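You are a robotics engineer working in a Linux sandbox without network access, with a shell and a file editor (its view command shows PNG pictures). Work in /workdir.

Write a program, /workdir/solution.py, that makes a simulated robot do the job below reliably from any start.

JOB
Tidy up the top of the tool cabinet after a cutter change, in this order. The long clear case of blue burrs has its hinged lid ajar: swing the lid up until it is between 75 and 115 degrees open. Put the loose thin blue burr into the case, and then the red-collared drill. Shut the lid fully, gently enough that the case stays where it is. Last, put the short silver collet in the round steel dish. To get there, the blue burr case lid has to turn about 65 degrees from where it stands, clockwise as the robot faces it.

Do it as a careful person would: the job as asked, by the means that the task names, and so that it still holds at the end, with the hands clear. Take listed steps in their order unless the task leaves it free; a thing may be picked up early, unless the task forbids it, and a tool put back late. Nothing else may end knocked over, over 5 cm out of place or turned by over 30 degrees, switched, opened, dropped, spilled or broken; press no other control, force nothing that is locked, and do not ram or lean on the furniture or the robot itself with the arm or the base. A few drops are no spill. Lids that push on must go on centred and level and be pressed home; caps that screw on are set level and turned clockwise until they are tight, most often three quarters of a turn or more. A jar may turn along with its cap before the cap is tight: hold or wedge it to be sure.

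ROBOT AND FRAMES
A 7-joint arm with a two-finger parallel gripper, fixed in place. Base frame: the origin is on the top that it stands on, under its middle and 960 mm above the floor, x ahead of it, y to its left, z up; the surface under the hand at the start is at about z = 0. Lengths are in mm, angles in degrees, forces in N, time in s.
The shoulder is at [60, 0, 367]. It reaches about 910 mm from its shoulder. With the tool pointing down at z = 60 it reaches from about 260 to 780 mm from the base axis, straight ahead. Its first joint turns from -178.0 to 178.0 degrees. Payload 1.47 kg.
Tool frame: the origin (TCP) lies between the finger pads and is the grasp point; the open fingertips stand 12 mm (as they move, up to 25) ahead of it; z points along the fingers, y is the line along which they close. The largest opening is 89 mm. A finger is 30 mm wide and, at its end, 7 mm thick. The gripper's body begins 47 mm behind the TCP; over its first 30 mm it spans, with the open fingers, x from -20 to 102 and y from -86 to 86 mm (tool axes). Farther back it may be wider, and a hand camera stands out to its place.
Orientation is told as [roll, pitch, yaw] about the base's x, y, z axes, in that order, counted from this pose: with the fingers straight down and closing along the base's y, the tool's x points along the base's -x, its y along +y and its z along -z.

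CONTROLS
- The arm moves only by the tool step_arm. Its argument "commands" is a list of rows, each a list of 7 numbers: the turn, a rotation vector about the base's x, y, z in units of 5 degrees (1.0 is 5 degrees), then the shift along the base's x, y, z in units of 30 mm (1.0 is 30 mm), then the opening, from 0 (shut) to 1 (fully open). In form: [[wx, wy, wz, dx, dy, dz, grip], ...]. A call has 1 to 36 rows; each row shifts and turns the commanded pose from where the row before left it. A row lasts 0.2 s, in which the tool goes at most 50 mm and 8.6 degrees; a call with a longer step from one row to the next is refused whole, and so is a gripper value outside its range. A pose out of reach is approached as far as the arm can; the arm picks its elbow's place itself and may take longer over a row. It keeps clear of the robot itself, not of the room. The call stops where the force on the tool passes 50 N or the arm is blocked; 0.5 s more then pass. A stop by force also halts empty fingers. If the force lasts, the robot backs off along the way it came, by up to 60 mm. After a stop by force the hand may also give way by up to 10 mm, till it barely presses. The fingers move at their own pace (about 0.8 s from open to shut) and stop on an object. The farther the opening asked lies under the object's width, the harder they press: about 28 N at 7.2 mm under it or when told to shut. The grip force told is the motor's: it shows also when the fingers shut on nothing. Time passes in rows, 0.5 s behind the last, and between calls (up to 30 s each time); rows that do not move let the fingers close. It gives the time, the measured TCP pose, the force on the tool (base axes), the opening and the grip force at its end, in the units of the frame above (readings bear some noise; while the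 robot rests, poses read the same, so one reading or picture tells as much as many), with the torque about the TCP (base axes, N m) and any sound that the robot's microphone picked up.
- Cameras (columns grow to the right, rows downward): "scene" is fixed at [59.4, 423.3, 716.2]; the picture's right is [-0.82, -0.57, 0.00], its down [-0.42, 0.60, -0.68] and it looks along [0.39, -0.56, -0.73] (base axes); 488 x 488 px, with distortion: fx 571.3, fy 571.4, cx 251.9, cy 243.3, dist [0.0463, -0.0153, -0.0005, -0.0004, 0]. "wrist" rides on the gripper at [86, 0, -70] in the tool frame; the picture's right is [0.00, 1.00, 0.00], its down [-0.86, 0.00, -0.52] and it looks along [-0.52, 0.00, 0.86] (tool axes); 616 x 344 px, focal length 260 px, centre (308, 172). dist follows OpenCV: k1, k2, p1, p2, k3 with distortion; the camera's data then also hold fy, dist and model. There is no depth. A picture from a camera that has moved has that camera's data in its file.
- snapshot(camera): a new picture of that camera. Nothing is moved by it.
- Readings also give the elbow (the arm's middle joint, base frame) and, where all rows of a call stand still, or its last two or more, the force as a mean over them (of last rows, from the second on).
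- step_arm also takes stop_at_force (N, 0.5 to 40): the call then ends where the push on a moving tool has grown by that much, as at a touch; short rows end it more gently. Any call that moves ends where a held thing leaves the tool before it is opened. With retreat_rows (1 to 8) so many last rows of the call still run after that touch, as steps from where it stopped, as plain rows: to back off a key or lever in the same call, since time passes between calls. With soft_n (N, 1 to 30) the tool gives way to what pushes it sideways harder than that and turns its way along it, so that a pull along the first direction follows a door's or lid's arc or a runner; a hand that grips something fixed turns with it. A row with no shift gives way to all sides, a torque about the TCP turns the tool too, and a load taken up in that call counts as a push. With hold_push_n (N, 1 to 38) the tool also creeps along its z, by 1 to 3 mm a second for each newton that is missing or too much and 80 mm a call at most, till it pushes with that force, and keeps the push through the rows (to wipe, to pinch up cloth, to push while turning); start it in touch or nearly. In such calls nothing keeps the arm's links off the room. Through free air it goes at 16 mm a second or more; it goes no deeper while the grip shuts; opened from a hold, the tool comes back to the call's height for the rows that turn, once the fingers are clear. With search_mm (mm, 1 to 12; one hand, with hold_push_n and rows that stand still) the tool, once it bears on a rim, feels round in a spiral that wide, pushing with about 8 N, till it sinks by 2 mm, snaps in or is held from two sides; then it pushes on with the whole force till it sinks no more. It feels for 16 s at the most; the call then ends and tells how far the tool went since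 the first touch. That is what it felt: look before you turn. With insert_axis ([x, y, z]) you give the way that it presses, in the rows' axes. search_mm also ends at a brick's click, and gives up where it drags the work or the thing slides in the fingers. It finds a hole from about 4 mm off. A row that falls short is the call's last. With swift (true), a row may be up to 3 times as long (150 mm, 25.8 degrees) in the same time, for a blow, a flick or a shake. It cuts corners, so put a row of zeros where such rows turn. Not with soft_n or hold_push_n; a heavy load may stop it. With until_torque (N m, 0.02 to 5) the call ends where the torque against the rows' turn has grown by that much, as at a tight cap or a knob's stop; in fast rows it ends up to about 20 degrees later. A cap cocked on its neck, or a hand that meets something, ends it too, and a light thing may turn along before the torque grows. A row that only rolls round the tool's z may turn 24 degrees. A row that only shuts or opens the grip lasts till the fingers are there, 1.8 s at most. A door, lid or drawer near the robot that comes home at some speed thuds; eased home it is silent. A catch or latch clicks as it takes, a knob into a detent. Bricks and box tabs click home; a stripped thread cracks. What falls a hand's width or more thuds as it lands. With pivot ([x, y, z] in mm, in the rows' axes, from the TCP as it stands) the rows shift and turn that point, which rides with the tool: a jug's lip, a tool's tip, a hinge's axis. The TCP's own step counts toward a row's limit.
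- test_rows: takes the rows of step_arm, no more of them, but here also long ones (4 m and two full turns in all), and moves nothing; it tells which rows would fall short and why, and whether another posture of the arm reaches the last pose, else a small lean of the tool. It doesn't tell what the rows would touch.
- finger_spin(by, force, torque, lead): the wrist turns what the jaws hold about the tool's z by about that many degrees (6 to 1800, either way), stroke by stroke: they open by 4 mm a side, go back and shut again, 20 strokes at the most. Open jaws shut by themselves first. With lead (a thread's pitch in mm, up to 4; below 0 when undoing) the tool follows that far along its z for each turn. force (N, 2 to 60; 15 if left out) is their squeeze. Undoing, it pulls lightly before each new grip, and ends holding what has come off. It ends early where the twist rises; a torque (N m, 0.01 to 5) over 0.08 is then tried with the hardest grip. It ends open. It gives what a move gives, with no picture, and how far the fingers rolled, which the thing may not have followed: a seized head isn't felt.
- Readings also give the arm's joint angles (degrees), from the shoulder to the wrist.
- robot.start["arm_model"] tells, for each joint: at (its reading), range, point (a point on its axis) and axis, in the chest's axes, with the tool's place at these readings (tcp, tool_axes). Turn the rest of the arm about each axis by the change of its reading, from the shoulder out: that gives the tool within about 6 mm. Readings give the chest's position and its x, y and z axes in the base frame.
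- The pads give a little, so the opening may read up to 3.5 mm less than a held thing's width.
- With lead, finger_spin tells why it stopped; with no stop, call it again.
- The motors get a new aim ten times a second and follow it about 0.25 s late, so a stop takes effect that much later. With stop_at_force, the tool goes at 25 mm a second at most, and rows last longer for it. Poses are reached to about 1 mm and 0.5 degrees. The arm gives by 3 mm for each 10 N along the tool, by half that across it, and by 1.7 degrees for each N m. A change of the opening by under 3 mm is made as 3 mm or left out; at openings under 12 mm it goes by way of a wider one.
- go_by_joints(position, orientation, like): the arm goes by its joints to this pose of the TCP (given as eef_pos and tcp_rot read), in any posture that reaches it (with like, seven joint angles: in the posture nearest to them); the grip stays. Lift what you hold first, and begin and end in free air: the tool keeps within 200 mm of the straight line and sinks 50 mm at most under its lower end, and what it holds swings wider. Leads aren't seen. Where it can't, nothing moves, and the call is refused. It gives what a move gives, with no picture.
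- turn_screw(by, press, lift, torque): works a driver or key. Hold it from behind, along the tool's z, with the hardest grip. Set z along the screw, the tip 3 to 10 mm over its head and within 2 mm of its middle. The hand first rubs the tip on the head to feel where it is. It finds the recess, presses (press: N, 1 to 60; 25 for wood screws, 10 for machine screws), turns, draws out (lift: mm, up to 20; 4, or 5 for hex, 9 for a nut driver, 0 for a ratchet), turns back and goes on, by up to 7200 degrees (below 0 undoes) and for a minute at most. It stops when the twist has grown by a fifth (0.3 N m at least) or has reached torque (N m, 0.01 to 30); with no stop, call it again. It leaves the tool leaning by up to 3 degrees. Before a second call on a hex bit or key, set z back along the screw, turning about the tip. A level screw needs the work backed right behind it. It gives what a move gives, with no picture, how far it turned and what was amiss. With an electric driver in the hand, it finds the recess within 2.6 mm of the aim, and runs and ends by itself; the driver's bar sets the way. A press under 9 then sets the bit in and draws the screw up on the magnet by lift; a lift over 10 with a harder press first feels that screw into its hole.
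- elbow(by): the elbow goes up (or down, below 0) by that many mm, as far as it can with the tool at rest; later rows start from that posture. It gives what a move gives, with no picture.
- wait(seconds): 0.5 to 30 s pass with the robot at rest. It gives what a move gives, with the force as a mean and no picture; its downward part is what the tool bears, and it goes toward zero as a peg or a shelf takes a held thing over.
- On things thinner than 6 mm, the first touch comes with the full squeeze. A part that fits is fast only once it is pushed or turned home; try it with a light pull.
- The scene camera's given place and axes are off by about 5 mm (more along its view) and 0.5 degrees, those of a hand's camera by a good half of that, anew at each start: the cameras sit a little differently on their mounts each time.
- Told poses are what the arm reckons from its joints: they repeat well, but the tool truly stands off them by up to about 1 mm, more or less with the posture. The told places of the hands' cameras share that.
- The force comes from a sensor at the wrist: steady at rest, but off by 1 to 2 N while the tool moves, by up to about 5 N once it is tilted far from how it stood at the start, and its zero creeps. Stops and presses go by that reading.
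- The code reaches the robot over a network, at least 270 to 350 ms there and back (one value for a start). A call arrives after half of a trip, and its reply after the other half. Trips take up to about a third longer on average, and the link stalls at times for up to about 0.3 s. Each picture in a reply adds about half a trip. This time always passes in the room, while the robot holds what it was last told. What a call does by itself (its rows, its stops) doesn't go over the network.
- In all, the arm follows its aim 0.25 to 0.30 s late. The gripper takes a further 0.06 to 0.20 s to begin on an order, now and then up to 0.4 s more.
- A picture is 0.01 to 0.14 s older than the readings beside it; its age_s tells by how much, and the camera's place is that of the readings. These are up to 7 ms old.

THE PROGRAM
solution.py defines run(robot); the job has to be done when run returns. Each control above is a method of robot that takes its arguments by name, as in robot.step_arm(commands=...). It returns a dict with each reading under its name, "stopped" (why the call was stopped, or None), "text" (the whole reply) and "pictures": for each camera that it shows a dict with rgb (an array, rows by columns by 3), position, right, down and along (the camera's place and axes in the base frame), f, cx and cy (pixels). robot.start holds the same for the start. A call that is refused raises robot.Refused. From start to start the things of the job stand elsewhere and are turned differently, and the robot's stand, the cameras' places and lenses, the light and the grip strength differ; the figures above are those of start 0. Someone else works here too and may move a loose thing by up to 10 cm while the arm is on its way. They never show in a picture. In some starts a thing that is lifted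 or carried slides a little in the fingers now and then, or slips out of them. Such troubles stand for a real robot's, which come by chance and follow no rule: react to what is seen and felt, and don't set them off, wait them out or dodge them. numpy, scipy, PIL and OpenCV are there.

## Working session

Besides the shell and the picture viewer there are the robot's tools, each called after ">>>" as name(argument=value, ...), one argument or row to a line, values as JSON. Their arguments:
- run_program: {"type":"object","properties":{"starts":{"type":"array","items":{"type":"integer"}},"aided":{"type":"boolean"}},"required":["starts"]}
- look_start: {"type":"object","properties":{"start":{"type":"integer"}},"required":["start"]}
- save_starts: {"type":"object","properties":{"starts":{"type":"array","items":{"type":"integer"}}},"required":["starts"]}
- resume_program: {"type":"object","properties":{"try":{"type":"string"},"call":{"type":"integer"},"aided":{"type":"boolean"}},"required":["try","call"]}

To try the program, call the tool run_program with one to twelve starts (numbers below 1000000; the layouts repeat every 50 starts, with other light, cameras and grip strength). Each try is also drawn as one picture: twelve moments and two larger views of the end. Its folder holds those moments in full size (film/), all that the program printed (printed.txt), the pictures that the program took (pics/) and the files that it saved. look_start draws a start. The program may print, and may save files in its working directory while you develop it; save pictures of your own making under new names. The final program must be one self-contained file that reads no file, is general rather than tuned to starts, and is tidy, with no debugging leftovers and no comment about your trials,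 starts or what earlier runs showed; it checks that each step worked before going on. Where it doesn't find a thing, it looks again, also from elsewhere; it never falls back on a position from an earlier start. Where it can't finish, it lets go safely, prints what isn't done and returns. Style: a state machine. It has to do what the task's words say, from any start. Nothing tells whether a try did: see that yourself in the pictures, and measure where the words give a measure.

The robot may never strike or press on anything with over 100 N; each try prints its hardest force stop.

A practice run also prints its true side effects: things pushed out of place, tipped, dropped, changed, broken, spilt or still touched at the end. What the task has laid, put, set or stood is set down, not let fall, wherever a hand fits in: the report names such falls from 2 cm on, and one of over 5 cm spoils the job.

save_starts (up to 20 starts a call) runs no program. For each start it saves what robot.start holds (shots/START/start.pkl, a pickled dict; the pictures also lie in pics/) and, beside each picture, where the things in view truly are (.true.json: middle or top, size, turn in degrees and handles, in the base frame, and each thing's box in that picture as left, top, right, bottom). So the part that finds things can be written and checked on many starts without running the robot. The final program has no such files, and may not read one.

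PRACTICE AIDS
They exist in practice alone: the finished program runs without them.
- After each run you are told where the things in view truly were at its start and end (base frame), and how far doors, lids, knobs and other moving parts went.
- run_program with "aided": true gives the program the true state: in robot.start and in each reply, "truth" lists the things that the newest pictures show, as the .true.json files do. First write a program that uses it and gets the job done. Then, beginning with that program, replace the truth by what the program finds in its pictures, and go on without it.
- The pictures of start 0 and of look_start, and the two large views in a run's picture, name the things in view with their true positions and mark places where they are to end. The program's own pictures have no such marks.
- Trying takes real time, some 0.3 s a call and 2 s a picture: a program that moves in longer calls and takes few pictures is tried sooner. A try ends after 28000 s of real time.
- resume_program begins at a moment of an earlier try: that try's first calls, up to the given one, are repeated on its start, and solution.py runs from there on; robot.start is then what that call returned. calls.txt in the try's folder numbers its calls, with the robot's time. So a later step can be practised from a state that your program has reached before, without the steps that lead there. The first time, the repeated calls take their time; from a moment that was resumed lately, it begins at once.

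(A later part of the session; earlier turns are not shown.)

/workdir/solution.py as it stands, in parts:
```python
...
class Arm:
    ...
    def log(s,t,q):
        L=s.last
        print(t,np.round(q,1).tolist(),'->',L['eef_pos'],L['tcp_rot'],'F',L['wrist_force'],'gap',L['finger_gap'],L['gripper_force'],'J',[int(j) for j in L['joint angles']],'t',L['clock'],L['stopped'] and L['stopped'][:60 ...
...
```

View /tmp/a.png

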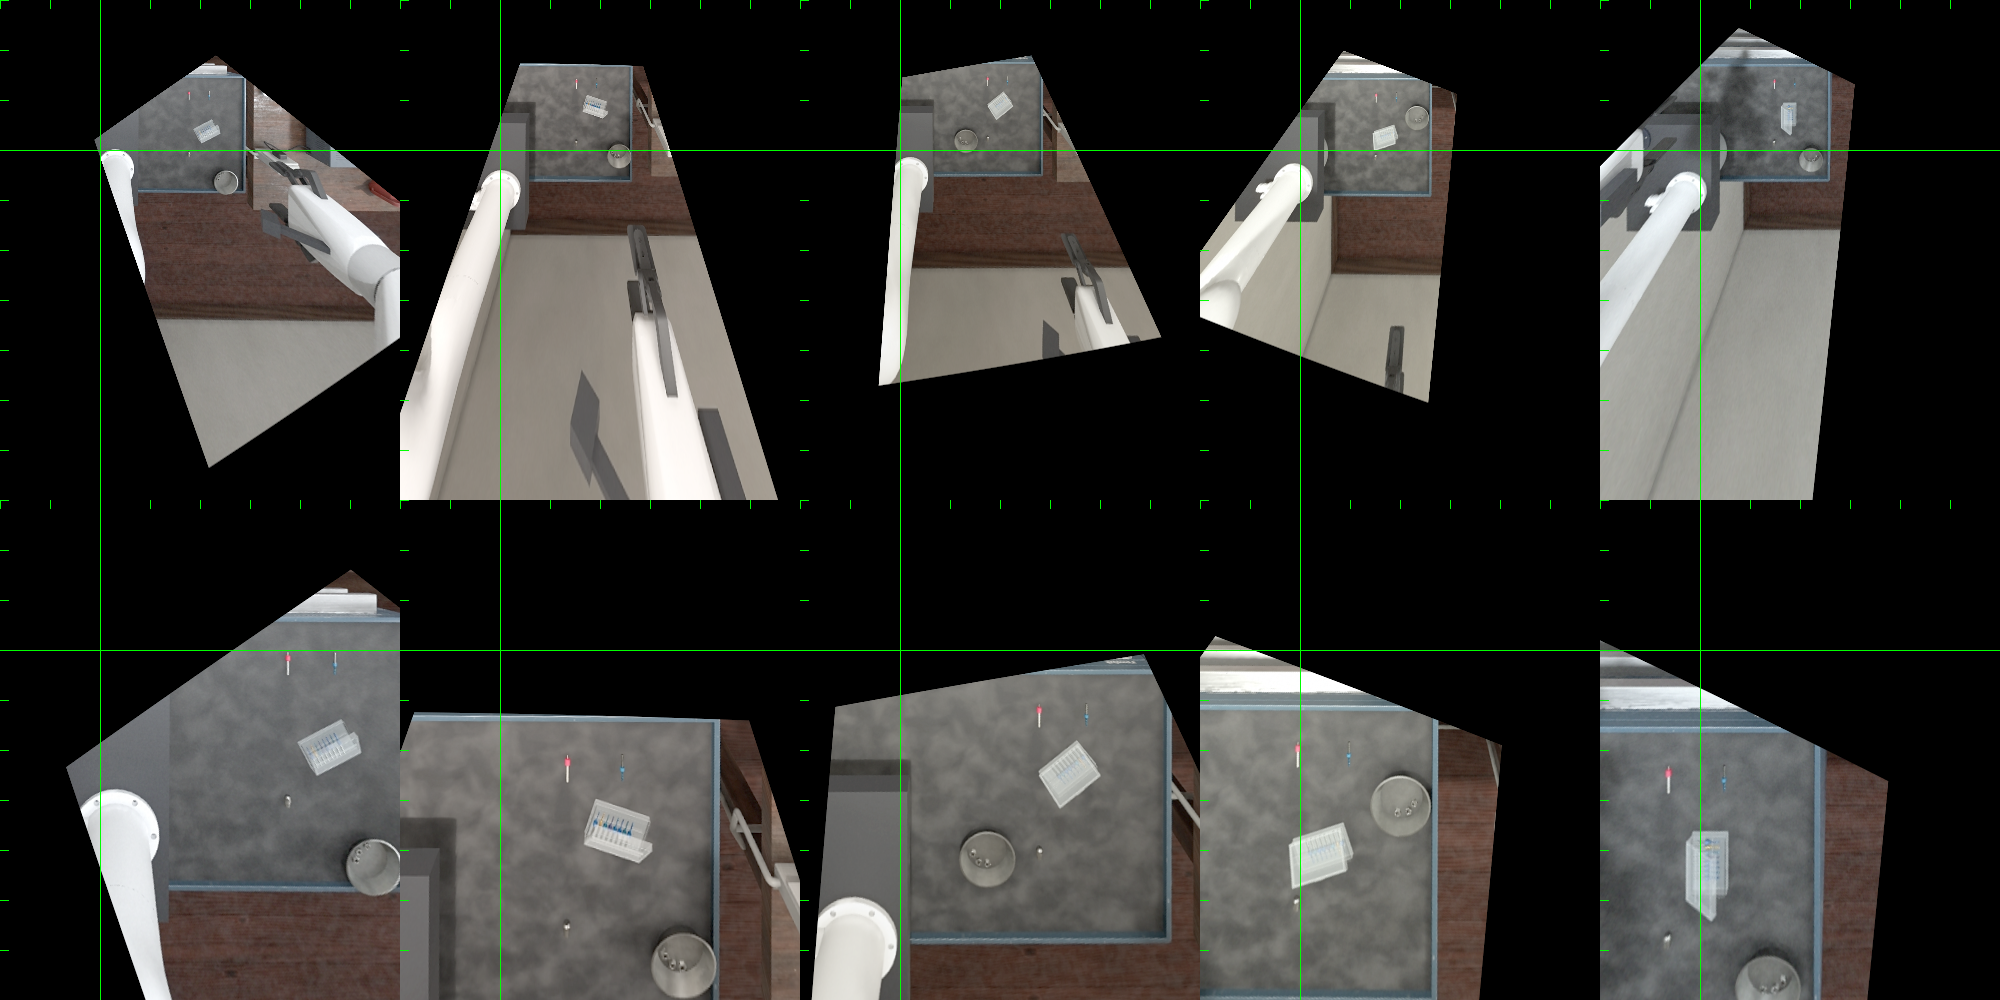

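```bash
mkdir -p /workdir/src; cd /workdir/src; cat > head.py <<'E'
"""Tidy the top of the tool cabinet.

Opens the burr case, lays the blue burr and then the red-collared drill in it,
shuts it, and puts the collet in the steel dish.

Lengths are in mm and angles in degrees, in the base frame unless said otherwise.
"""
from collections import Counter, namedtuple

import cv2
import numpy as np
from scipy.ndimage import map_coordinates
from scipy.optimize import least_squares
from scipy.spatial.transform import Rotation

# ---------------------------------------------------------------- the things

BURR, DRILL, COLLET, CASE, DISH = "burr", "drill", "collet", "case", "dish"

# The case's own axes: x along the hinge, y toward its front, z up from the mat.
CASE_HALF = (42.0, 25.65)
TRAY_HEIGHT = 8.2
WALL_HEIGHT = 14.0
BED_HEIGHT = 5.5
HINGE = np.array([0.0, -26.7, 8.2])
LID_HALF_WIDTH = 41.8
LID_SPAN = (0.8, 52.2)
LID_FACES = (-0.6, 7.75)
SHUT_HEIGHT = 15.3
FREE_BED = (20.0, 40.0)

DISH_RADIUS, DISH_HEIGHT = 45.5, 21.0
RIM_HEIGHT = 10.0

# Length, greatest radius, and how far the coloured collar sits from the middle toward the tip.
Rod = namedtuple("Rod", "length radius collar")
RODS = {BURR: Rod(38.0, 1.5, 0.0), DRILL: Rod(38.0, 3.5, 9.5), COLLET: Rod(18.0, 5.5, 0.0)}


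class Trouble(Exception):
    """A step did not go as planned."""


def wrap(angle, period=360.0):
    return (angle + period / 2) % period - period / 2


def along(angle):
    """The level unit vector with this heading."""
    a = np.radians(angle)
    return np.array([np.cos(a), np.sin(a), 0.0])


def heading_of(vector):
    return np.degrees(np.arctan2(vector[1], vector[0]))


def turned(angle):
    return Rotation.from_euler("z", angle, degrees=True).as_matrix()


def at_height(point, z):
    return np.array([point[0], point[1], z], float)


def apart(a, b):
    return float(np.hypot(a[0] - b[0], a[1] - b[1]))


class Place(namedtuple("Place", "x y heading lid", defaults=(0.0, 0.0))):
    """Where a thing lies. A rod's heading is toward its tip; only the case has a lid angle."""

    def world(self, points):
        return np.asarray(points, float) @ turned(self.heading).T + [self.x, self.y, 0.0]

    def local(self, points):
        return (np.asarray(points, float) - [self.x, self.y, 0.0]) @ turned(self.heading)


def on_lid(angle, x, reach, lift):
    """A point of the lid, in the case's axes: so far from the hinge and so far off the lid's plane."""
    c, s = along(angle)[:2]
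    return HINGE + [x, reach * c - lift * s, reach * s + lift * c]


def case_boxes(case):
    """The eight corners of the tray and the eight of the lid."""
    tray = [[a * CASE_HALF[0], b * CASE_HALF[1], z] for a in (-1, 1) for b in (-1, 1) for z in (0, TRAY_HEIGHT)]
    lid = [on_lid(case.lid, a * LID_HALF_WIDTH, r, h) for a in (-1, 1) for r in LID_SPAN for h in LID_FACES]
    return case.world(tray), case.world(lid)


BOX_EDGES = [(i, i | bit) for i in range(8) for bit in (1, 2, 4) if not i & bit]


def body_points(kind, place):
    """Points on the parts of a thing that a finger coming from above would meet."""
    if kind == CASE:
        tray, lid = case_boxes(place)
        tray[:, 2] = WALL_HEIGHT
        return np.vstack([np.linspace(box[i], box[j], 22) for box in (tray, lid) for i, j in BOX_EDGES])
    if kind == DISH:
        return place.world([at_height(DISH_RADIUS * along(a), DISH_HEIGHT) for a in range(0, 360, 5)])
    rod = RODS[kind]
    return place.world([[s, side * rod.radius, 2 * rod.radius]
                        for s in np.linspace(-rod.length / 2, rod.length / 2, 9) for side in (-1, 1)])

E
cat > hand.py <<'E'

# ---------------------------------------------------------------- the hand
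#
# A pose is [x, y, z, roll, pitch, facing]: facing is the heading of the tool's x, the camera's
# side, and is kept unwrapped so that it tells how far the wrist is wound.

FULL_GAP = 88.8
ARM_AXIS = np.array([60.0, 0.0, 0.0])
PLATE_EDGE = 140.0
WRIST_RANGE = 155.0
DOWN = np.diag([1.0, -1.0, -1.0])
TOLD_ZERO = np.diag([-1.0, 1.0, -1.0])


def pose(point, facing, roll=0.0, pitch=0.0):
    return np.array([*point, roll, pitch, facing], float)


def raised(q, z):
    return np.r_[q[:2], z, q[3:]]


def tool_axes(q):
    return Rotation.from_euler("yxz", q[[4, 3, 5]], degrees=True).as_matrix() @ DOWN


def pose_by(spot, point, facing, roll=0.0, pitch=0.0):
    """The pose that brings a spot of the tool (in tool axes) to a point."""
    q = pose(point, facing, roll, pitch)
    q[:3] -= tool_axes(q) @ spot
    return q


def outward(point):
    """The facing at which the wrist is in the middle of its range."""
    return heading_of(np.asarray(point[:2]) - ARM_AXIS[:2])


def easiest(facing, point, period=360.0):
    return outward(point) + wrap(facing - outward(point), period)


def tip_length(gap):
    """How far the fingertips stand ahead of the TCP."""
    return float(np.interp(gap, [0, 10, 27, 38, 48, 67, FULL_GAP], [24.6, 25.2, 25.2, 24.5, 23.4, 19.4, 12.3]))


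def clearance(q, gap, points):
    """The least sideways distance between upright fingers at this pose and these points."""
    x, y, z = ((points - q[:3]) @ tool_axes(q)).T
    up = tip_length(gap) - z
    half_x = np.interp(up, [40, 55], [15, 20])
    half_y = gap / 2 + np.interp(up, [25, 38, 46, 56, 62], [7.5, 14, 17, 24, 44])
    dx, dy = np.abs(x) - half_x, np.abs(y) - half_y
    distance = np.hypot(np.maximum(dx, 0), np.maximum(dy, 0)) + np.minimum(np.maximum(dx, dy), 0)
    return float(distance[up > -2].min(initial=99.0))


class Hand:
    """Moves the tool through poses and raises Trouble where a move ends early."""

    def __init__(self, robot):
        self.robot = robot
        self.pose = pose(robot.start["eef_pos"], 0.0)
        self.asked_gap = min(robot.start["finger_gap"], FULL_GAP)
        self._read(robot.start, 0.0)

    def _read(self, reply, facing):
        told = Rotation.from_euler("xyz", reply["tcp_rot"], degrees=True).as_matrix() @ TOLD_ZERO
        pitch, roll, seen = Rotation.from_matrix(told @ DOWN).as_euler("yxz", degrees=True)
        self.pose = pose(reply["eef_pos"], facing + wrap(seen - facing), roll, pitch)
        self.gap = reply["finger_gap"]
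        self.text = reply["text"]

    def _row(self, a, b):
        turn = Rotation.from_matrix(tool_axes(b) @ tool_axes(a).T).as_rotvec(degrees=True)
        return [*(turn / 5).tolist(), *((b - a)[:3] / 30).tolist(), float(self.asked_gap / FULL_GAP)]

    def _steps(self, poses, step, turn):
        steps = [self.pose]
        for q in poses:
            change = q - steps[-1]
            count = max(1, np.ceil(np.linalg.norm(change[:3]) / step), np.ceil(np.abs(change[3:]).sum() / turn))
            steps += list(np.linspace(steps[-1], q, int(count) + 1)[1:])
        return steps

    def _send(self, steps, **options):
        """Runs the steps; returns why they were stopped, or None."""
        for first in range(0, len(steps) - 1, 36):
            part = steps[first:first + 37]
            reply = self.robot.step_arm(commands=[self._row(a, b) for a, b in zip(part, part[1:])], **options)
            self._read(reply, (part[0][5] + part[-1][5]) / 2)
            if reply["stopped"]:
                return reply["stopped"]
            miss = self.pose - part[-1]
            if np.linalg.norm(miss[:3]) > 8 or np.abs(miss[3:]).max() > 4:
                return "the arm fell short"
        return None

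    def move(self, *poses, gap=None, step=40.0, turn=8.0):
        if gap is not None:
            self.asked_gap = gap
        stop = self._send(self._steps(poses, step, turn))
        if stop:
            raise Trouble(stop)

    def shift(self, offset, step=10.0):
        self.move(self.pose + [*offset, 0, 0, 0], step=step)

    def rise(self, z, step=20.0):
        if self.pose[2] < z - 2:
            self.move(raised(self.pose, z), step=step)

    def set_gap(self, gap):
        self.move(self.pose, self.pose, gap=gap)

    def feel(self, q, force=2.5, step=1.5):
        """Goes slowly toward a pose; tells whether it touched something on the way."""
        stop = self._send(self._steps([q], step, 2.0), stop_at_force=force)
        if stop and "force" not in stop:
            raise Trouble(stop)
        return stop is not None

    def reaches(self, *poses):
        steps = self._steps(poses, 400.0, 90.0)
        rows = [self._row(a, b) for a, b in zip(steps, steps[1:])]
        return "every row is in reach" in self.robot.test_rows(commands=rows)["text"]

    def unwind(self, q):
        """Goes to a pose high above the mat by the joints, elbow up and the wrist unwound."""
        told = Rotation.from_matrix(tool_axes(q) @ TOLD_ZERO).as_euler("xyz", degrees=True)
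        like = [outward(q), 0, 0, 120, 0, 55, outward(q) - q[5]]
        reply = self.robot.go_by_joints(position=q[:3].tolist(), orientation=told.tolist(),
                                        like=[float(v) for v in like])
        self._read(reply, q[5])
        if reply["stopped"]:
            raise Trouble(reply["stopped"])

    def tip_height(self):
        return self.pose[2] - tip_length(self.gap)

E
cat > job.py <<'E'

# ---------------------------------------------------------------- the job

SAFE_Z = 105.0
LOOK_Z = 130.0
WIDE_Z = 230.0
CARRY_TIP = 26.0
KEEP_OFF_CASE = 100.0
LID_AIM, LID_GOOD = 104.0, (98.0, 112.0)
HOOK_GAP = 67.0
HOOK_REACH = 46.0

# How a rod is pinched: the tool's facing from the rod's heading, the openings and the shifts along
# the tool's x to choose from, and the opening that shows a hold.
Pinch = namedtuple("Pinch", "turn gaps shifts held")
END_PINCH = Pinch(90.0, (48.0, 45.0), (0.0, 6.0, -6.0), (34.0, 41.0))
SIDE_PINCH = {
    BURR: Pinch(0.0, (16.0, 13.0), (0.0, 6.0, -6.0, 12.0, -12.0, 18.0, -18.0), (1.0, 5.0)),
    DRILL: Pinch(0.0, (22.0, 16.0), (3.0, 8.0, -2.0, 14.0, -8.0, 20.0, -14.0, -20.0), (4.5, 9.0)),
    COLLET: Pinch(0.0, (32.0, 22.0), (0.0, 8.0, -8.0), (7.5, 21.0)),
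}
Grasp = namedtuple("Grasp", "pose gap pinch")

STEPS = {
    "open": "open the lid",
    BURR: "put the blue burr in the case",
    DRILL: "put the red-collared drill in the case",
    "shut": "shut the lid",
    COLLET: "put the collet in the dish",
}
MOST_VISITS = 9


def detour(start, goal, centre):
    """Level way points from start to goal that keep off a disc round the centre."""
    a, b = at_height(start, 0) - at_height(centre, 0), at_height(goal, 0) - at_height(centre, 0)
    sweep = wrap(heading_of(b) - heading_of(a))
    ra, rb = (max(np.linalg.norm(v), KEEP_OFF_CASE) for v in (a, b))
    points = []
    for share in np.linspace(0, 1, int(abs(sweep) // 15) + 2):
        if 1 < abs(sweep) < 179:
            s = np.sin(np.radians([sweep * (1 - share), sweep * share, sweep]))
            straight = s[2] / (s[0] / ra + s[1] / rb)
        else:
            straight = {0: ra, 1: rb}.get(share, 0.0)
        points.append(at_height(centre, 0) + max(straight, KEEP_OFF_CASE) * along(heading_of(a) + sweep * share))
    return points + [at_height(goal, 0)]


class Job:
    """The state machine: each state is a method that returns the name of the next one."""

    def __init__(self, robot):
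        self.robot = robot
        self.hand = Hand(robot)
        self.eyes = Eyes(robot, self.hand)
        self.todo = list(STEPS)
        self.places = {}
        self.bed = {}
        self.blocked = np.empty((0, 3))
        self.held = None
        self.mat = 0.0
        self.visits = Counter()

    def run(self):
        state = "survey"
        while state:
            key = (state, self.todo[0] if self.todo else None)
            self.visits[key] += 1
            if self.visits[key] > MOST_VISITS:
                state = "finish"
            try:
                state = getattr(self, state)()
            except (Trouble, self.robot.Refused) as trouble:
                print(f"{state}: {trouble}")
                state = None if state == "finish" else "recover"
        for step in self.todo:
            print("Not done:", STEPS[step])
        if not self.todo:
            print("Done.")

    # ---- states

    def survey(self):
        self.glance()
        spot = self.places.get(CASE, self.hand.pose)
        self.hand.rise(WIDE_Z)
        self.hand.unwind(pose(at_height(spot, WIDE_Z), outward(spot)))
        self.hand.set_gap(0.0)
        self.glance()
        return "choose"

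    def choose(self):
        self.visits.pop(("choose", self.todo[0] if self.todo else None))
        if not self.todo:
            return "finish"
        return {"open": "open_lid", "shut": "shut_lid"}.get(self.todo[0], "pick")

    def open_lid(self):
        case = self.study_case()
        if LID_GOOD[0] <= case.lid <= LID_GOOD[1]:
            return self.tick("open")
        if case.lid > LID_AIM:
            self.push_lid(case, LID_AIM)
            self.hand.rise(SAFE_Z)
        else:
            self.hook_lid(case)
        return "open_lid"

    def pick(self):
        kind = self.todo[0]
        if kind == COLLET:
            self.locate(DISH)
        rod = self.locate(kind)
        pinch = END_PINCH if kind == BURR else SIDE_PINCH[kind]
        grasp = self.plan_grasp(kind, rod, pinch)
        if grasp is None and kind == BURR:
            return "make_room"
        if not self.take(kind, pinch, grasp):
            return "pick"
        self.hand.move(raised(self.hand.pose, self.mat + CARRY_TIP + tip_length(self.hand.gap)), step=7.0)
        return "lay_in_dish" if kind == COLLET else "lay_in_case"

    def make_room(self):
        """Draws the burr clear of its neighbours, so that it can be taken by its ends."""
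        pinch = SIDE_PINCH[BURR]
        if self.take(BURR, pinch, self.plan_grasp(BURR, self.places[BURR], pinch), press=4.0):
            offset = self.way_out(self.places[BURR])
            self.hand.move(raised(self.hand.pose, self.mat + tip_length(self.hand.gap) + 1), step=3.0)
            self.hand.shift(offset, step=6.0)
            self.let_go()
            self.places[BURR] = Place(*(at_height(self.places[BURR], 0) + offset)[:2], self.places[BURR].heading)
        return "pick"

    def lay_in_case(self):
        kind, hand = self.todo[0], self.hand
        across, forward = self.free_slot(kind)
        case = self.places[CASE]
        facing = self.facing_in_case(kind, self.places[kind], hand.pose[5])
        self.carry(case.world([across, 65.0, 0.0]), facing)
        view = self.eyes.wrist()
        case = self.eyes.find(CASE, view, case, 8.0)
        if case is None or case.lid < LID_GOOD[0] - 3:
            raise Trouble("the case is not as it was left")
        self.places[CASE] = case
        rod = self.eyes.in_hand(kind, view, self.held_as)
        facing += wrap(case.heading + (0 if kind == BURR else 90) - facing, 180)
        spot = np.array([rod.x, -rod.y, tip_length(hand.gap)])
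        down = pose_by(spot, case.world([across, forward, self.mat + WALL_HEIGHT + 1.5]), facing)
        hand.move(raised(down, hand.pose[2]), step=12.0)
        hand.move(down, step=4.0)
        hand.move(down, step=4.0)
        self.places[kind] = Place(*case.world([across, forward, 0.0])[:2], case.heading + 90)
        self.let_go()
        return "check_case"

    def check_case(self):
        kind = self.todo[0]
        case = self.locate(CASE)
        inside = self.eyes.in_case(kind, self.view, case)
        if inside is None:
            raise Trouble(f"the {kind} is not seen in the case")
        self.bed[kind] = inside
        return self.tick(kind)

    def shut_lid(self):
        case, hand = self.locate(CASE), self.hand
        if case.lid > 3:
            self.push_lid(case, 10.0)
        else:
            self.travel(pose(case.world([0.0, 12.0, SAFE_Z]), easiest(case.heading, case, 180)), 0.0)
            hand.move(raised(hand.pose, SHUT_HEIGHT + 8 + tip_length(0)))
        home = self.mat + SHUT_HEIGHT + tip_length(0)
        clicked = "click" in hand.text
        for force in (3.0, 8.0):
            hand.feel(raised(hand.pose, home - 6), force, step=1.0)
            clicked = clicked or "click" in hand.text
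            if clicked:
                break
        level = hand.pose[2] < home + 1.0
        hand.rise(SAFE_Z)
        if (clicked or level) and self.locate(CASE).lid < 4:
            return self.tick("shut")
        raise Trouble("the lid is not shut")

    def lay_in_dish(self):
        hand, dish = self.hand, self.places[DISH]
        near_plate = apart(dish, ARM_AXIS) < 260
        facing = outward(dish) + np.clip(hand.pose[5] - outward(hand.pose), *((0, 0) if near_plate else (-90, 90)))
        toward = at_height(dish, 0) - at_height(hand.pose, 0)
        short = at_height(dish, 0) - toward * min(1.0, 30.0 / np.linalg.norm(toward))
        self.carry(short, facing)
        dish = self.eyes.find(DISH, self.eyes.wrist(), dish, 40.0)
        if dish is None:
            raise Trouble("the dish is not where it was")
        self.places[DISH] = dish
        lean = 8.0 if apart(dish, ARM_AXIS) < 170 else 0.0
        spot = [0.0, 0.0, tip_length(hand.gap)]
        hand.move(pose_by(spot, at_height(dish, self.mat + CARRY_TIP), facing, pitch=lean), step=12.0)
        hand.feel(pose_by(spot, at_height(dish, self.mat + 8.0 + lean / 4), facing, pitch=lean), step=3.0)
        self.places[COLLET] = Place(dish.x, dish.y, facing)
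        self.let_go()
        return "check_dish"

    def check_dish(self):
        dish = self.locate(DISH)
        if not self.eyes.in_dish(self.view, dish):
            raise Trouble("the collet is not seen in the dish")
        return self.tick(COLLET)

    def recover(self):
        self.put_down()
        self.hand.rise(WIDE_Z)
        spot = self.within_reach(self.hand.pose)
        self.hand.unwind(pose(at_height(spot, WIDE_Z), outward(spot)))
        self.hand.set_gap(0.0)
        self.glance()
        return "choose"

    def finish(self):
        self.put_down()
        self.hand.rise(WIDE_Z)
        return None

    def tick(self, step):
        self.todo.remove(step)
        self.blocked = np.empty((0, 3))
        return "choose"

    # ---- finding things

    def glance(self):
        """Takes rough places of the things from the scene camera."""
        self.places.update(self.eyes.survey(self.eyes.scene(), self.places, self.bed))

    def within_reach(self, spot):
        """The nearest spot that the upright hand can hover over."""
        offset = at_height(spot, 0) - ARM_AXIS
        return ARM_AXIS + along(heading_of(offset)) * np.clip(np.linalg.norm(offset), 230.0, 560.0)

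    def travel(self, q, gap=None):
        self.hand.rise(SAFE_Z)
        over = raised(q, max(q[2], SAFE_Z))
        self.hand.move(*([over] if q[2] >= SAFE_Z else [over, q]), gap=gap)

    def look_at(self, spot, z=LOOK_Z, twist=None):
        spot = self.within_reach(spot)
        if twist is None:
            twist = np.clip(self.hand.pose[5] - outward(self.hand.pose), -90, 90)
        self.travel(pose(at_height(spot, z), outward(spot) + twist), 0.0)
        self.view = self.eyes.wrist()
        return self.view

    def lookouts(self, kind):
        """Spots and heights to look from, the likeliest first."""
        if kind in self.places:
            yield self.places[kind], LOOK_Z
            yield self.places[kind], WIDE_Z
        self.glance()
        if kind in self.places:
            yield self.places[kind], LOOK_Z
        if self.places:
            middle = np.mean([place[:2] for place in self.places.values()], axis=0)
            for angle in range(0, 360, 60):
                yield at_height(middle, 0) + 150 * along(angle), WIDE_Z
        for angle in (0, 35, 70, -35, -70, -105):
            yield ARM_AXIS + 380 * along(angle), WIDE_Z + 60

    def locate(self, kind):
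        """Finds a thing with the wrist camera, from close above it."""
        for spot, z in self.lookouts(kind):
            found = self.eyes.search(kind, self.look_at(spot, z), self.places)
            if found is not None and (z > LOOK_Z or apart(self.within_reach(found), self.hand.pose) > 35):
                found = self.eyes.search(kind, self.look_at(found), {**self.places, kind: found})
            if found is not None:
                self.places[kind] = found
                return found
        raise Trouble(f"the {kind} is not found")

    def study_case(self):
        """Measures the case; the first time from several sides, which also tells how the camera sits."""
        case = self.locate(CASE)
        if not self.eyes.calibrated:
            views = [self.view] + [self.look_at(case, z, twist) for z, twist in ((110, -80), (190, 0), (110, 80))]
            self.places[CASE] = self.eyes.calibrate(views, case)
        return self.places[CASE]

    # ---- the lid

    def hook_lid(self, case):
        """Slips one slanted finger pad under the lid's edge and leads it round the hinge."""
        hand = self.hand
        nearest = easiest(case.heading, case, 180)
        facings = [f for f in (nearest, easiest(nearest + 180, case)) if abs(f - outward(case)) < 130]
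        for slant in (45.0, 39.0, 33.0):
            for pitch in (0.0, 18.0, -18.0):
                for facing in facings:
                    before, arc, after = self.hook_path(case, facing, slant, pitch)
                    hand.asked_gap = HOOK_GAP
                    if not hand.reaches(*before, *arc[::5], arc[-1], *after):
                        continue
                    hand.move(*before[:2])
                    now = self.eyes.find(CASE, self.eyes.wrist(), case, 8.0)
                    if now is None or apart(now, case) > 4:
                        hand.move(before[0])
                        return
                    hand.move(*before[2:], step=20.0)
                    hand.move(*arc, step=5.0)
                    hand.move(*after, step=15.0)
                    return
        raise Trouble("the lid's edge is out of reach")

    def hook_path(self, case, facing, slant, pitch):
        side = 1 if abs(wrap(facing - case.heading)) < 90 else -1
        tip = [0.0, -side * HOOK_GAP / 2, tip_length(HOOK_GAP)]

        def tip_at(angle, back=0.0):
            point = on_lid(angle, 0.0, HOOK_REACH, 0.0) + back * np.array([0.0, *along(slant)[[1, 0]]])
            return pose_by(tip, case.world(point), facing, -side * slant, pitch)

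        first, last = case.lid - 8, LID_AIM + 6
        ready = tip_at(first, 22.0)
        upright = pose(at_height(case, LOOK_Z), facing)
        before = [upright, raised(ready, LOOK_Z), ready]
        arc = [tip_at(angle) for angle in np.linspace(first, last, int((last - first) / 3) + 2)]
        after = [tip_at(last - 8), raised(tip_at(last - 8), LOOK_Z), upright]
        return before, arc, after

    def push_lid(self, case, to):
        """Pushes the lid's back with the shut fingertips, round the hinge and down to this angle."""
        facing = easiest(case.heading, case, 180)

        def tip_at(angle):
            point = on_lid(angle, 0.0, HOOK_REACH - 1, LID_FACES[1]) - [0.0, 7.0, 0.0]
            return pose(case.world(point + [0.0, 0.0, self.mat + tip_length(0)]), facing)

        first = case.lid + 12
        self.travel(raised(tip_at(first), SAFE_Z), 0.0)
        now = self.eyes.find(CASE, self.eyes.wrist(), case, 8.0)
        if now is None or apart(now, case) > 4:
            raise Trouble("the case has moved")
        self.hand.move(tip_at(first), step=15.0)
        self.hand.move(*[tip_at(angle) for angle in np.linspace(first, to, int((first - to) / 3) + 2)])

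    # ---- picking and placing

    def obstacles(self, kind):
        others = [body_points(k, place) for k, place in self.places.items() if k != kind and k not in self.bed]
        return np.vstack([self.blocked, self.eyes.rim, *others])

    def facing_in_case(self, kind, rod, facing):
        """The facing that lays a rod held at this facing along the others, tip forward if the wrist allows."""
        case = self.places[CASE]
        tip_forward = easiest(facing + case.heading + 90 - rod.heading, case)
        return tip_forward if abs(tip_forward - outward(case)) < WRIST_RANGE else easiest(tip_forward, case, 180)

    def plan_grasp(self, kind, rod, pinch, keep_facing=None):
        """The best pinch that keeps the fingers clear of the neighbours, or None."""
        points, options = self.obstacles(kind), []
        for flip in (0.0, 180.0):
            facing = easiest(rod.heading + pinch.turn + flip, rod)
            twist = abs(facing - outward(rod))
            if twist > (WRIST_RANGE if rod.x > PLATE_EDGE + 140 or abs(rod.y) > 340 else 95):
                continue
            cost = twist / 90
            if kind != COLLET:
                case = self.places[CASE]
                cost = max(twist, abs(wrap(facing + case.heading + 90 - rod.heading - outward(case)))) / 90
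            if keep_facing is not None and abs(facing - keep_facing) > 45:
                cost += 5
            for i, gap in enumerate(pinch.gaps):
                for j, shift in enumerate(pinch.shifts):
                    point = at_height(rod, self.mat + tip_length(gap)) + shift * along(rod.heading + pinch.turn)
                    room = clearance(pose(point, facing), gap, points)
                    if room > 2.5:
                        options.append((cost + i + 0.5 * j - min(room, 8.0), Grasp(pose(point, facing), gap, pinch)))
        return min(options, key=lambda option: option[0])[1] if options else None

    def way_out(self, burr):
        """The shortest level shift of the held burr that leaves room for a pinch by its ends."""
        points, hand = self.obstacles(BURR), self.hand
        low = raised(hand.pose, self.mat + tip_length(hand.gap))
        options = []
        for distance in (15.0, 25.0, 35.0, 50.0, 65.0):
            for angle in range(0, 360, 30):
                offset = distance * along(angle)
                on_the_way = min(clearance(low + [*(offset * s), 0, 0, 0], 13.0, points) for s in np.linspace(0.1, 1, 8))
                there = pose(at_height(burr, self.mat + tip_length(48.0)) + offset, burr.heading + 90)
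                if on_the_way > 2:
                    options.append((distance / 8 - min(clearance(there, 48.0, points), 12.0), offset))
        if not options:
            raise Trouble("there is no room round the burr")
        return min(options, key=lambda option: option[0])[1]

    def take(self, kind, pinch, grasp, press=1.5):
        """Looks once more from just above a rod, feels for the mat and shuts; tells whether it holds."""
        hand = self.hand
        if grasp is None:
            raise Trouble(f"there is no room for the fingers round the {kind}")
        self.travel(raised(grasp.pose, SAFE_Z), grasp.gap)
        for z in (SAFE_Z, 65.0):
            hand.move(raised(grasp.pose, z), gap=grasp.gap, step=20.0)
            view, before = self.eyes.wrist(), self.places[kind]
            rod = self.eyes.find(kind, view, before, 25.0)
            if rod is None:
                return False
            self.places[kind] = rod
            grasp = self.plan_grasp(kind, rod, pinch, hand.pose[5])
            if grasp is None or apart(rod, before) > 6 or abs(grasp.pose[5] - hand.pose[5]) > 20:
                return False
        hand.move(raised(grasp.pose, 65.0), raised(grasp.pose, grasp.pose[2] + 14), gap=grasp.gap, step=15.0)
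        touched = hand.feel(raised(grasp.pose, grasp.pose[2] - 6))
        if not touched or hand.tip_height() > 2.5:
            if hand.tip_height() > 7:
                ends = [hand.pose[:3] + side * (grasp.gap / 2 + 4) * along(hand.pose[5] + 90) for side in (-1, 1)]
                self.blocked = np.vstack([self.blocked, *[at_height(end, RIM_HEIGHT) for end in ends]])
            raise Trouble("the fingers did not come down on the mat")
        self.mat = hand.tip_height()
        hand.shift([0.0, 0.0, -press])
        self.held = pinch
        hand.set_gap(0.0)
        if not pinch.held[0] < hand.gap < pinch.held[1]:
            self.let_go()
            return False
        frame = Place(hand.pose[0], hand.pose[1], hand.pose[5])
        middle = frame.local(at_height(rod, 0))
        self.held_as = Place(middle[0], 0.0, 90 * np.round(wrap(rod.heading - hand.pose[5]) / 90))
        return True

    def free_slot(self, kind):
        """Where in the case a rod is to lie: across the bed, and forward of the case's middle."""
        if kind == BURR:
            return FREE_BED[0] + 5.5, 1.0
        burr = self.bed[BURR].x
        if burr < 30:
            return (max(burr + 1.5, FREE_BED[0]) + FREE_BED[1]) / 2, 0.0
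        return (FREE_BED[0] + burr - 1.5) / 2, 0.0

    def carry(self, goal, facing):
        """Takes the held thing low over the mat and round the case to the goal."""
        hand = self.hand
        points = detour(hand.pose, goal, self.places[CASE])
        lengths = np.cumsum([0.0] + [apart(a, b) for a, b in zip(points, points[1:])])
        shares = lengths / lengths[-1] if lengths[-1] > 1 else np.linspace(0, 1, len(points))
        start = hand.pose
        hand.move(*[pose(at_height(p, start[2]), start[5] + s * (facing - start[5])) for p, s in zip(points, shares)],
                  step=22.0)
        if not self.held.held[0] < hand.gap < self.held.held[1]:
            raise Trouble("the fingers are empty")

    def let_go(self):
        self.hand.set_gap(max(self.hand.gap + 6, 14.0))
        self.held = None
        self.hand.shift([0.0, 0.0, 16.0], step=6.0)
        self.hand.rise(SAFE_Z)

    def put_down(self):
        """Sets whatever the fingers still hold down on what is under it."""
        if self.held is None:
            return
        if self.hand.gap > 1:
            self.hand.feel(raised(self.hand.pose, self.mat + tip_length(self.hand.gap) + 1), step=3.0)
        self.let_go()


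def run(robot):
    Job(robot).run()
E
cat > ../dev/aid.py <<'E'

# ---------------------------------------------------------------- dev: truth for eyes, with logging
import pickle
NAMES={BURR:'2.1 mm blue burr',DRILL:'red-collared drill',COLLET:'spare collet',CASE:'blue burr case',DISH:'screw dish'}
def things(L): return {t['name']:t for t in (L['truth']['things'] if isinstance(L['truth'],dict) else L['truth'])}
class Eyes:
    def __init__(s,robot,hand): s.robot=robot; s.hand=hand; s.calibrated=False; s.rim=np.empty((0,3)); s.T={}; s.n=0; s.log=[]
    def shot(s,cam):
        L=s.robot.snapshot(camera=cam); T=things(L); s.T.update(T); s.n+=1
        s.cur=dict(pic=L['pictures'][cam],truth=T,pose=s.hand.pose.copy(),gap=s.hand.gap,cam=cam,uses=[],state=STATE[:]); s.log.append(s.cur); return s.cur
    def wrist(s): return s.shot('wrist')
    def scene(s): return s.shot('scene')
    def place(s,k,T):
        t=T.get(NAMES[k])
        if t is None: return None
        return Place(*t['centre'][:2],t.get('yaw',0)+{BURR:90,DRILL:-90,COLLET:90}.get(k,0),s.T['blue burr case lid']['now'] if k==CASE else 0)
    def survey(s,v,places,bed): return {k:p for k in NAMES if (p:=s.place(k,v['truth'])) is not None}
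    def search(s,k,v,places):
        v['uses'].append(('search',k,places.get(k) and tuple(places[k]))); return s.place(k,v['truth'])
    def find(s,k,v,near,r):
        v['uses'].append(('find',k,tuple(near),r)); p=s.place(k,s.T)
        return p if p is not None and apart(p,near)<r else None
    def calibrate(s,views,case):
        for v in views: v['uses'].append(('cal',CASE,tuple(case)))
        s.calibrated=True; return s.place(CASE,s.T)
    def in_hand(s,k,v,guess):
        v['uses'].append(('hand',k,tuple(guess)))
        if NAMES[k] not in v['truth']: return guess
        q=s.hand.pose; t=v['truth'][NAMES[k]]; m=Place(q[0],q[1],q[5]).local(t['centre']); print('  in hand',m.round(1),'tip',round(s.hand.tip_height(),1),t.get('tilt'),np.round(guess,1))
        return Place(m[0],m[1],guess.heading)
    def in_case(s,k,v,case):
        v['uses'].append(('case',k,tuple(case))); t=s.T[NAMES[k]]; m=case.local(t['centre']); print('  in case',k,m.round(1),wrap(t['yaw']-case.heading),t.get('tilt'),'lid',case.lid)
        return Place(m[0],m[1]) if abs(m[0])<42 and abs(m[1])<25 else None
    def in_dish(s,v,dish):
        v['uses'].append(('dish',COLLET,tuple(dish))); t=s.T[NAMES[COLLET]]; print('  in dish',dish.local(t['centre']).round(1)); return apart(t['centre'],dish)<35
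STATE=['']
def _trace(name):
    f=getattr(Job,name)
    def g(self):
        STATE[0]=name+':'+(self.todo[0] if self.todo else '')
        print('>',STATE[0],self.eyes.n,end=' | ')
        return f(self)
    setattr(Job,name,g)
for _n in 'survey open_lid pick make_room lay_in_case check_case shut_lid lay_in_dish check_dish recover'.split(): _trace(_n)
def run(robot):
    j=Job(robot)
    try: j.run()
    finally:
        pickle.dump(j.eyes.log,open('views.pkl','wb'))
        last={}
        for i,v in enumerate(j.eyes.log):
            for k,n in NAMES.items():
                t=v['truth'].get(n)
                if t:
                    if k in last and apart(last[k],t['centre'])>(2.5 if k in(CASE,DISH) else 8) and not v['state'][0].startswith(('lay','check')) : print('moved',k,i,v['state'],last[k],t['centre'],v['pose'][:3].round())
                    last[k]=t['centre']
E
cat head.py hand.py job.py ../dev/aid.py > ../solution.py; python3 -c "import sys; sys.path.insert(0,'/workdir'); import solution"
```

```text
(no output)
```

>>> run_program(
  starts=[0],
  aided=true,
)

```text
start 0: the program ran to its end; ended at 172 s after 113 calls; force stops 1, the hardest at 50 N; side effects: none; picture: runs/013_start0/film.png
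truly, at the start (base frame, mm): blue burr case lid middle [420.0, 77.0, 28.0], turned to 29.9 degrees (shut 0.0, open 175.0); 2.1 mm blue burr middle [430.0, 220.0, 1.0], turned 180.0 degrees; blue burr case middle [417.0, 83.0, 7.0], turned 28.0 degrees; red-collared drill middle [350.0, 220.0, 3.0], turned 180.0 degrees; spare collet middle [350.0, -11.0, 5.0], turned 180.0 degrees; screw dish middle [487.0, -110.0, 11.0], turned -12.0 degrees; 1.8 mm blue burr middle [435.0, 88.0, 7.0], turned 28.0 degrees; 1.7 mm blue burr middle [429.0, 84.0, 7.0], turned 28.0 degrees; 1.6 mm blue burr middle [422.0, 81.0, 7.0], turned 28.0 degrees; 1.5 mm blue burr middle [416.0, 78.0, 7.0], turned 28.0 degrees; 1.4 mm blue burr middle [409.0, 74.0, 7.0], turned 28.0 degrees; 1.2 mm blue burr middle [403.0, 71.0, 7.0], turned 28.0 degrees; collared gold burr middle [396.0, 67.0, 7.0], turned 28.0 degrees; 1.0 mm blue burr middle [390.0, 64.0, 7.0], turned 28.0 degrees; spare nut middle [484.0, -87.0, 4.0], turned 8.0 degrees; spare nut middle [470.0, -96.0, 4.0], turned -12.0 degrees
truly, at the end (base frame, mm): blue burr case lid middle [418.0, 82.0, 15.0], turned to -0.0 degrees (shut 0.0, open 175.0); 2.1 mm blue burr middle [440.0, 94.0, 7.0], turned 27.0 degrees; blue burr case middle [418.0, 82.0, 7.0], turned 28.0 degrees; red-collared drill middle [446.0, 100.0, 8.0], turned 1.0 degrees; spare collet middle [316.0, 52.0, 5.0], turned 178.0 degrees; screw dish middle [487.0, -110.0, 11.0], turned -12.0 degrees; 1.0 mm blue burr middle [390.0, 63.0, 7.0], turned 28.0 degrees; collared gold burr middle [397.0, 66.0, 7.0], turned 28.0 degrees; 1.2 mm blue burr middle [403.0, 70.0, 7.0], turned 28.0 degrees; 1.4 mm blue burr middle [410.0, 73.0, 7.0], turned 28.0 degrees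; 1.5 mm blue burr middle [416.0, 76.0, 7.0], turned 28.0 degrees; 1.6 mm blue burr middle [423.0, 80.0, 7.0], turned 28.0 degrees; 1.7 mm blue burr middle [429.0, 83.0, 7.0], turned 28.0 degrees; 1.8 mm blue burr middle [436.0, 87.0, 7.0], turned 28.0 degrees; spare nut middle [470.0, -96.0, 4.0], turned -12.0 degrees; spare nut middle [484.0, -87.0, 4.0], turned 8.0 degrees
truly, parts that move: blue burr case lid turns from 0 (shut) to 175 (open) degrees: 29.9 at the start, -0 to 98.1 on the way, -0 at the end; top tool cabinet drawer slides from 0 (shut) to 375 (open) mm: 0 at the start, 0 to 0 on the way, 0 at the end; second tool cabinet drawer slides from 0 (shut) to 375 (open) mm: 0 at the start, 0 to 0 on the way, 0 at the end
> survey:open 0 | > open_lid:open 2 | > open_lid:open 7 | > pick:burr 8 | > lay_in_case:burr 11 |   in hand [ 0.9 -0.2 24. ] tip 23.7 90 [ 0.9  0.  90.   0. ]
> check_case:burr 12 |   in case burr [25.5  1.1  7. ] -1.0 90 lid 98.1
> pick:drill 13 | > lay_in_case:drill 16 |   in hand [-3.6 -0.6 28. ] tip 25.1 89 [-2.8  0.   0.   0. ]
> check_case:drill 17 |   in case drill [33.6  3.6  8. ] -27.0 105 lid 98.1
> shut_lid:shut 18 | > pick:collet 21 | > pick:collet 25 | pick: stopped in row 1: the force on the tool passed its limit at 50 N (the readings are from after the stop); the commanded pose is now the measured one
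> recover:collet 30 | recover: it found no way there; nothing moved
> recover:collet 30 | recover: it found no way there; nothing moved
> recover:collet 30 | recover: it found no way there; nothing moved
> recover:collet 30 | recover: it found no way there; nothing moved
> recover:collet 30 | recover: it found no way there; nothing moved
> recover:collet 30 | recover: it found no way there; nothing moved
> recover:collet 30 | recover: it found no way there; nothing moved
> recover:collet 30 | recover: it found no way there; nothing moved
> recover:collet 30 | recover: it found no way there; nothing moved
Not done: put the collet in the dish
moved collet 24 ['pick:collet'] [350.0, -11.0, 5.0] [321.0, 43.0, 5.0] [350. -10.  65.]
moved collet 25 ['pick:collet'] [321.0, 43.0, 5.0] [317.0, 52.0, 5.0] [ 487. -109.  130.]
```

View /workdir/runs/013_start0/film.png

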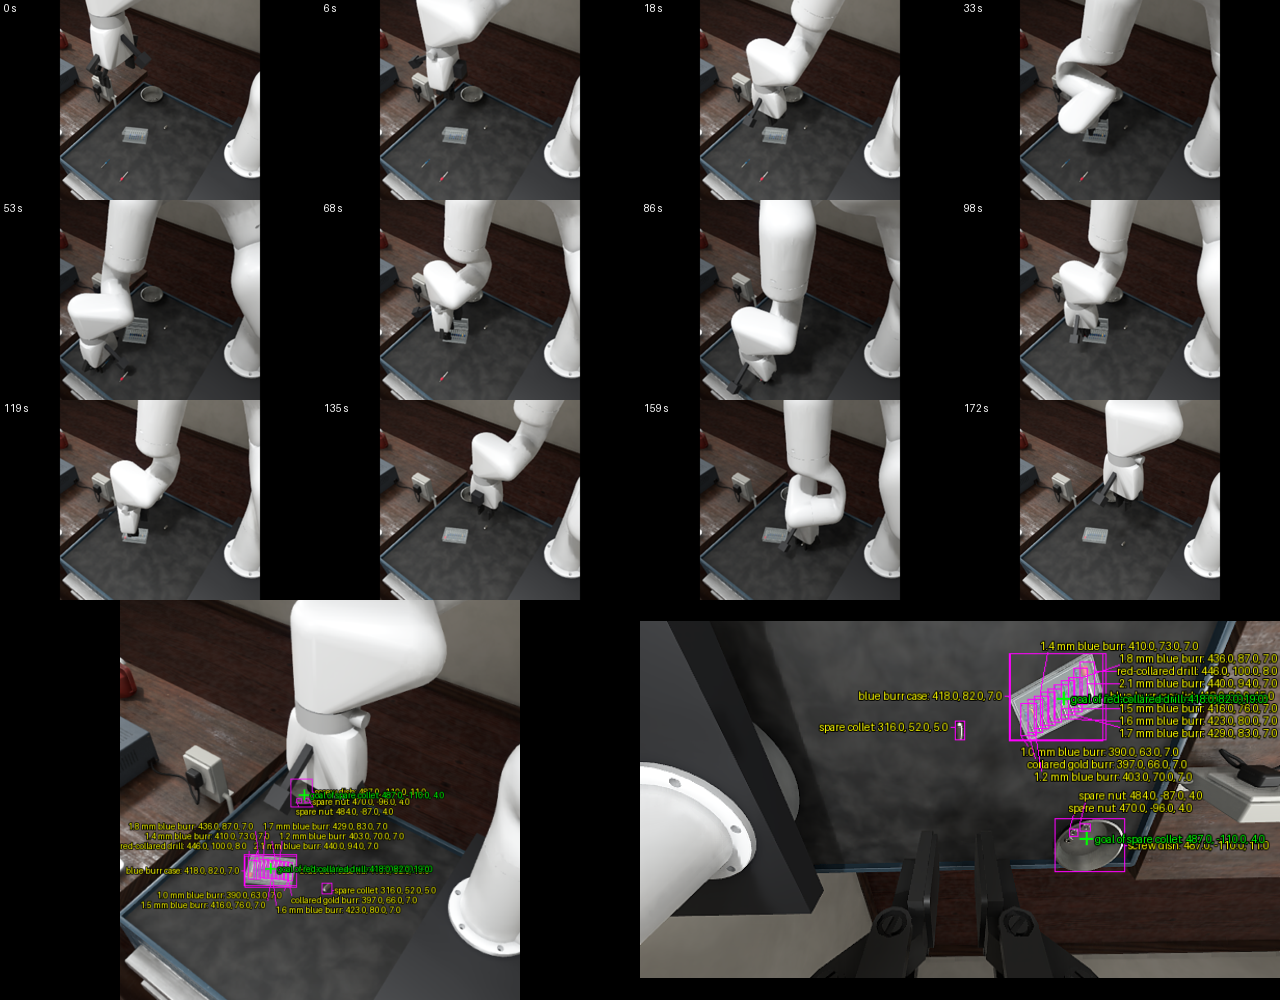

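```bash
cd /workdir; sed -n '88,115p' runs/013_start0/calls.txt | cut -c1-150; python3 - <<'E'
import pickle,numpy as np,cv2
V=pickle.load(open('runs/013_start0/views.pkl','rb'))
for i,v in enumerate(V[20:],20): print(i,v['state'],v['pose'].round(),v['gap'],v['truth'].get('spare collet',{}).get('centre'),v['truth'].get('spare collet',{}).get('yaw'),v['truth'].get('spare collet',{}).get('tilt'))
ims=[V[i]['pic']['rgb'][:,:,::-1] for i in (2,6,7,10,11,12,16,17,20)]
cv2.imwrite('/tmp/a.png',np.vstack([np.hstack(ims[k*3:k*3+3]) for k in range(3)]))
E
```

```text
88 143.2 s snapshot
89 144.6 s step_arm
90 144.9 s snapshot
91 150.2 s step_arm
92 151.3 s step_arm
93 151.6 s snapshot
94 153.1 s step_arm
95 153.4 s snapshot
96 155.0 s step_arm
97 158.2 s step_arm
98 159.3 s step_arm
99 160.7 s step_arm
100 161.8 s step_arm
101 163.2 s step_arm
102 164.7 s step_arm
103 166.5 s step_arm
104 168.8 s step_arm
20 ['shut_lid:shut'] [418.  80. 130.   0.  -0.  27.] 0.0 [350.0, -11.0, 5.0] 180.0 90
21 ['pick:collet'] [ 488. -109.  129.    0.    0.   -0.] 0.0 [350.0, -11.0, 5.0] 180.0 90
22 ['pick:collet'] [349. -10. 130.   0.  -0.  12.] 0.0 [350.0, -11.0, 5.0] 180.0 90
23 ['pick:collet'] [350. -11. 105.  -0.  -0. -90.] 32.0 [350.0, -11.0, 5.0] 180.0 90
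24 ['pick:collet'] [350. -10.  65.  -0.   0. -90.] 32.0 [321.0, 43.0, 5.0] 178.0 90
25 ['pick:collet'] [ 487. -109.  130.   -0.    0. -103.] 0.0 [317.0, 52.0, 5.0] 178.0 90
26 ['pick:collet'] [350. -11. 131.   0.  -0. -91.] 0.0 [317.0, 52.0, 5.0] 178.0 90
27 ['pick:collet'] [316.  53. 130.  -0.  -0. -77.] 0.0 [317.0, 52.0, 5.0] 178.0 90
28 ['pick:collet'] [317.  52. 105.   0.  -0.  88.] 32.0 [317.0, 52.0, 5.0] 178.0 90
29 ['pick:collet'] [317.  52.  66.   0.  -0.  88.] 32.0 [317.0, 52.0, 5.0] 178.0 90
```

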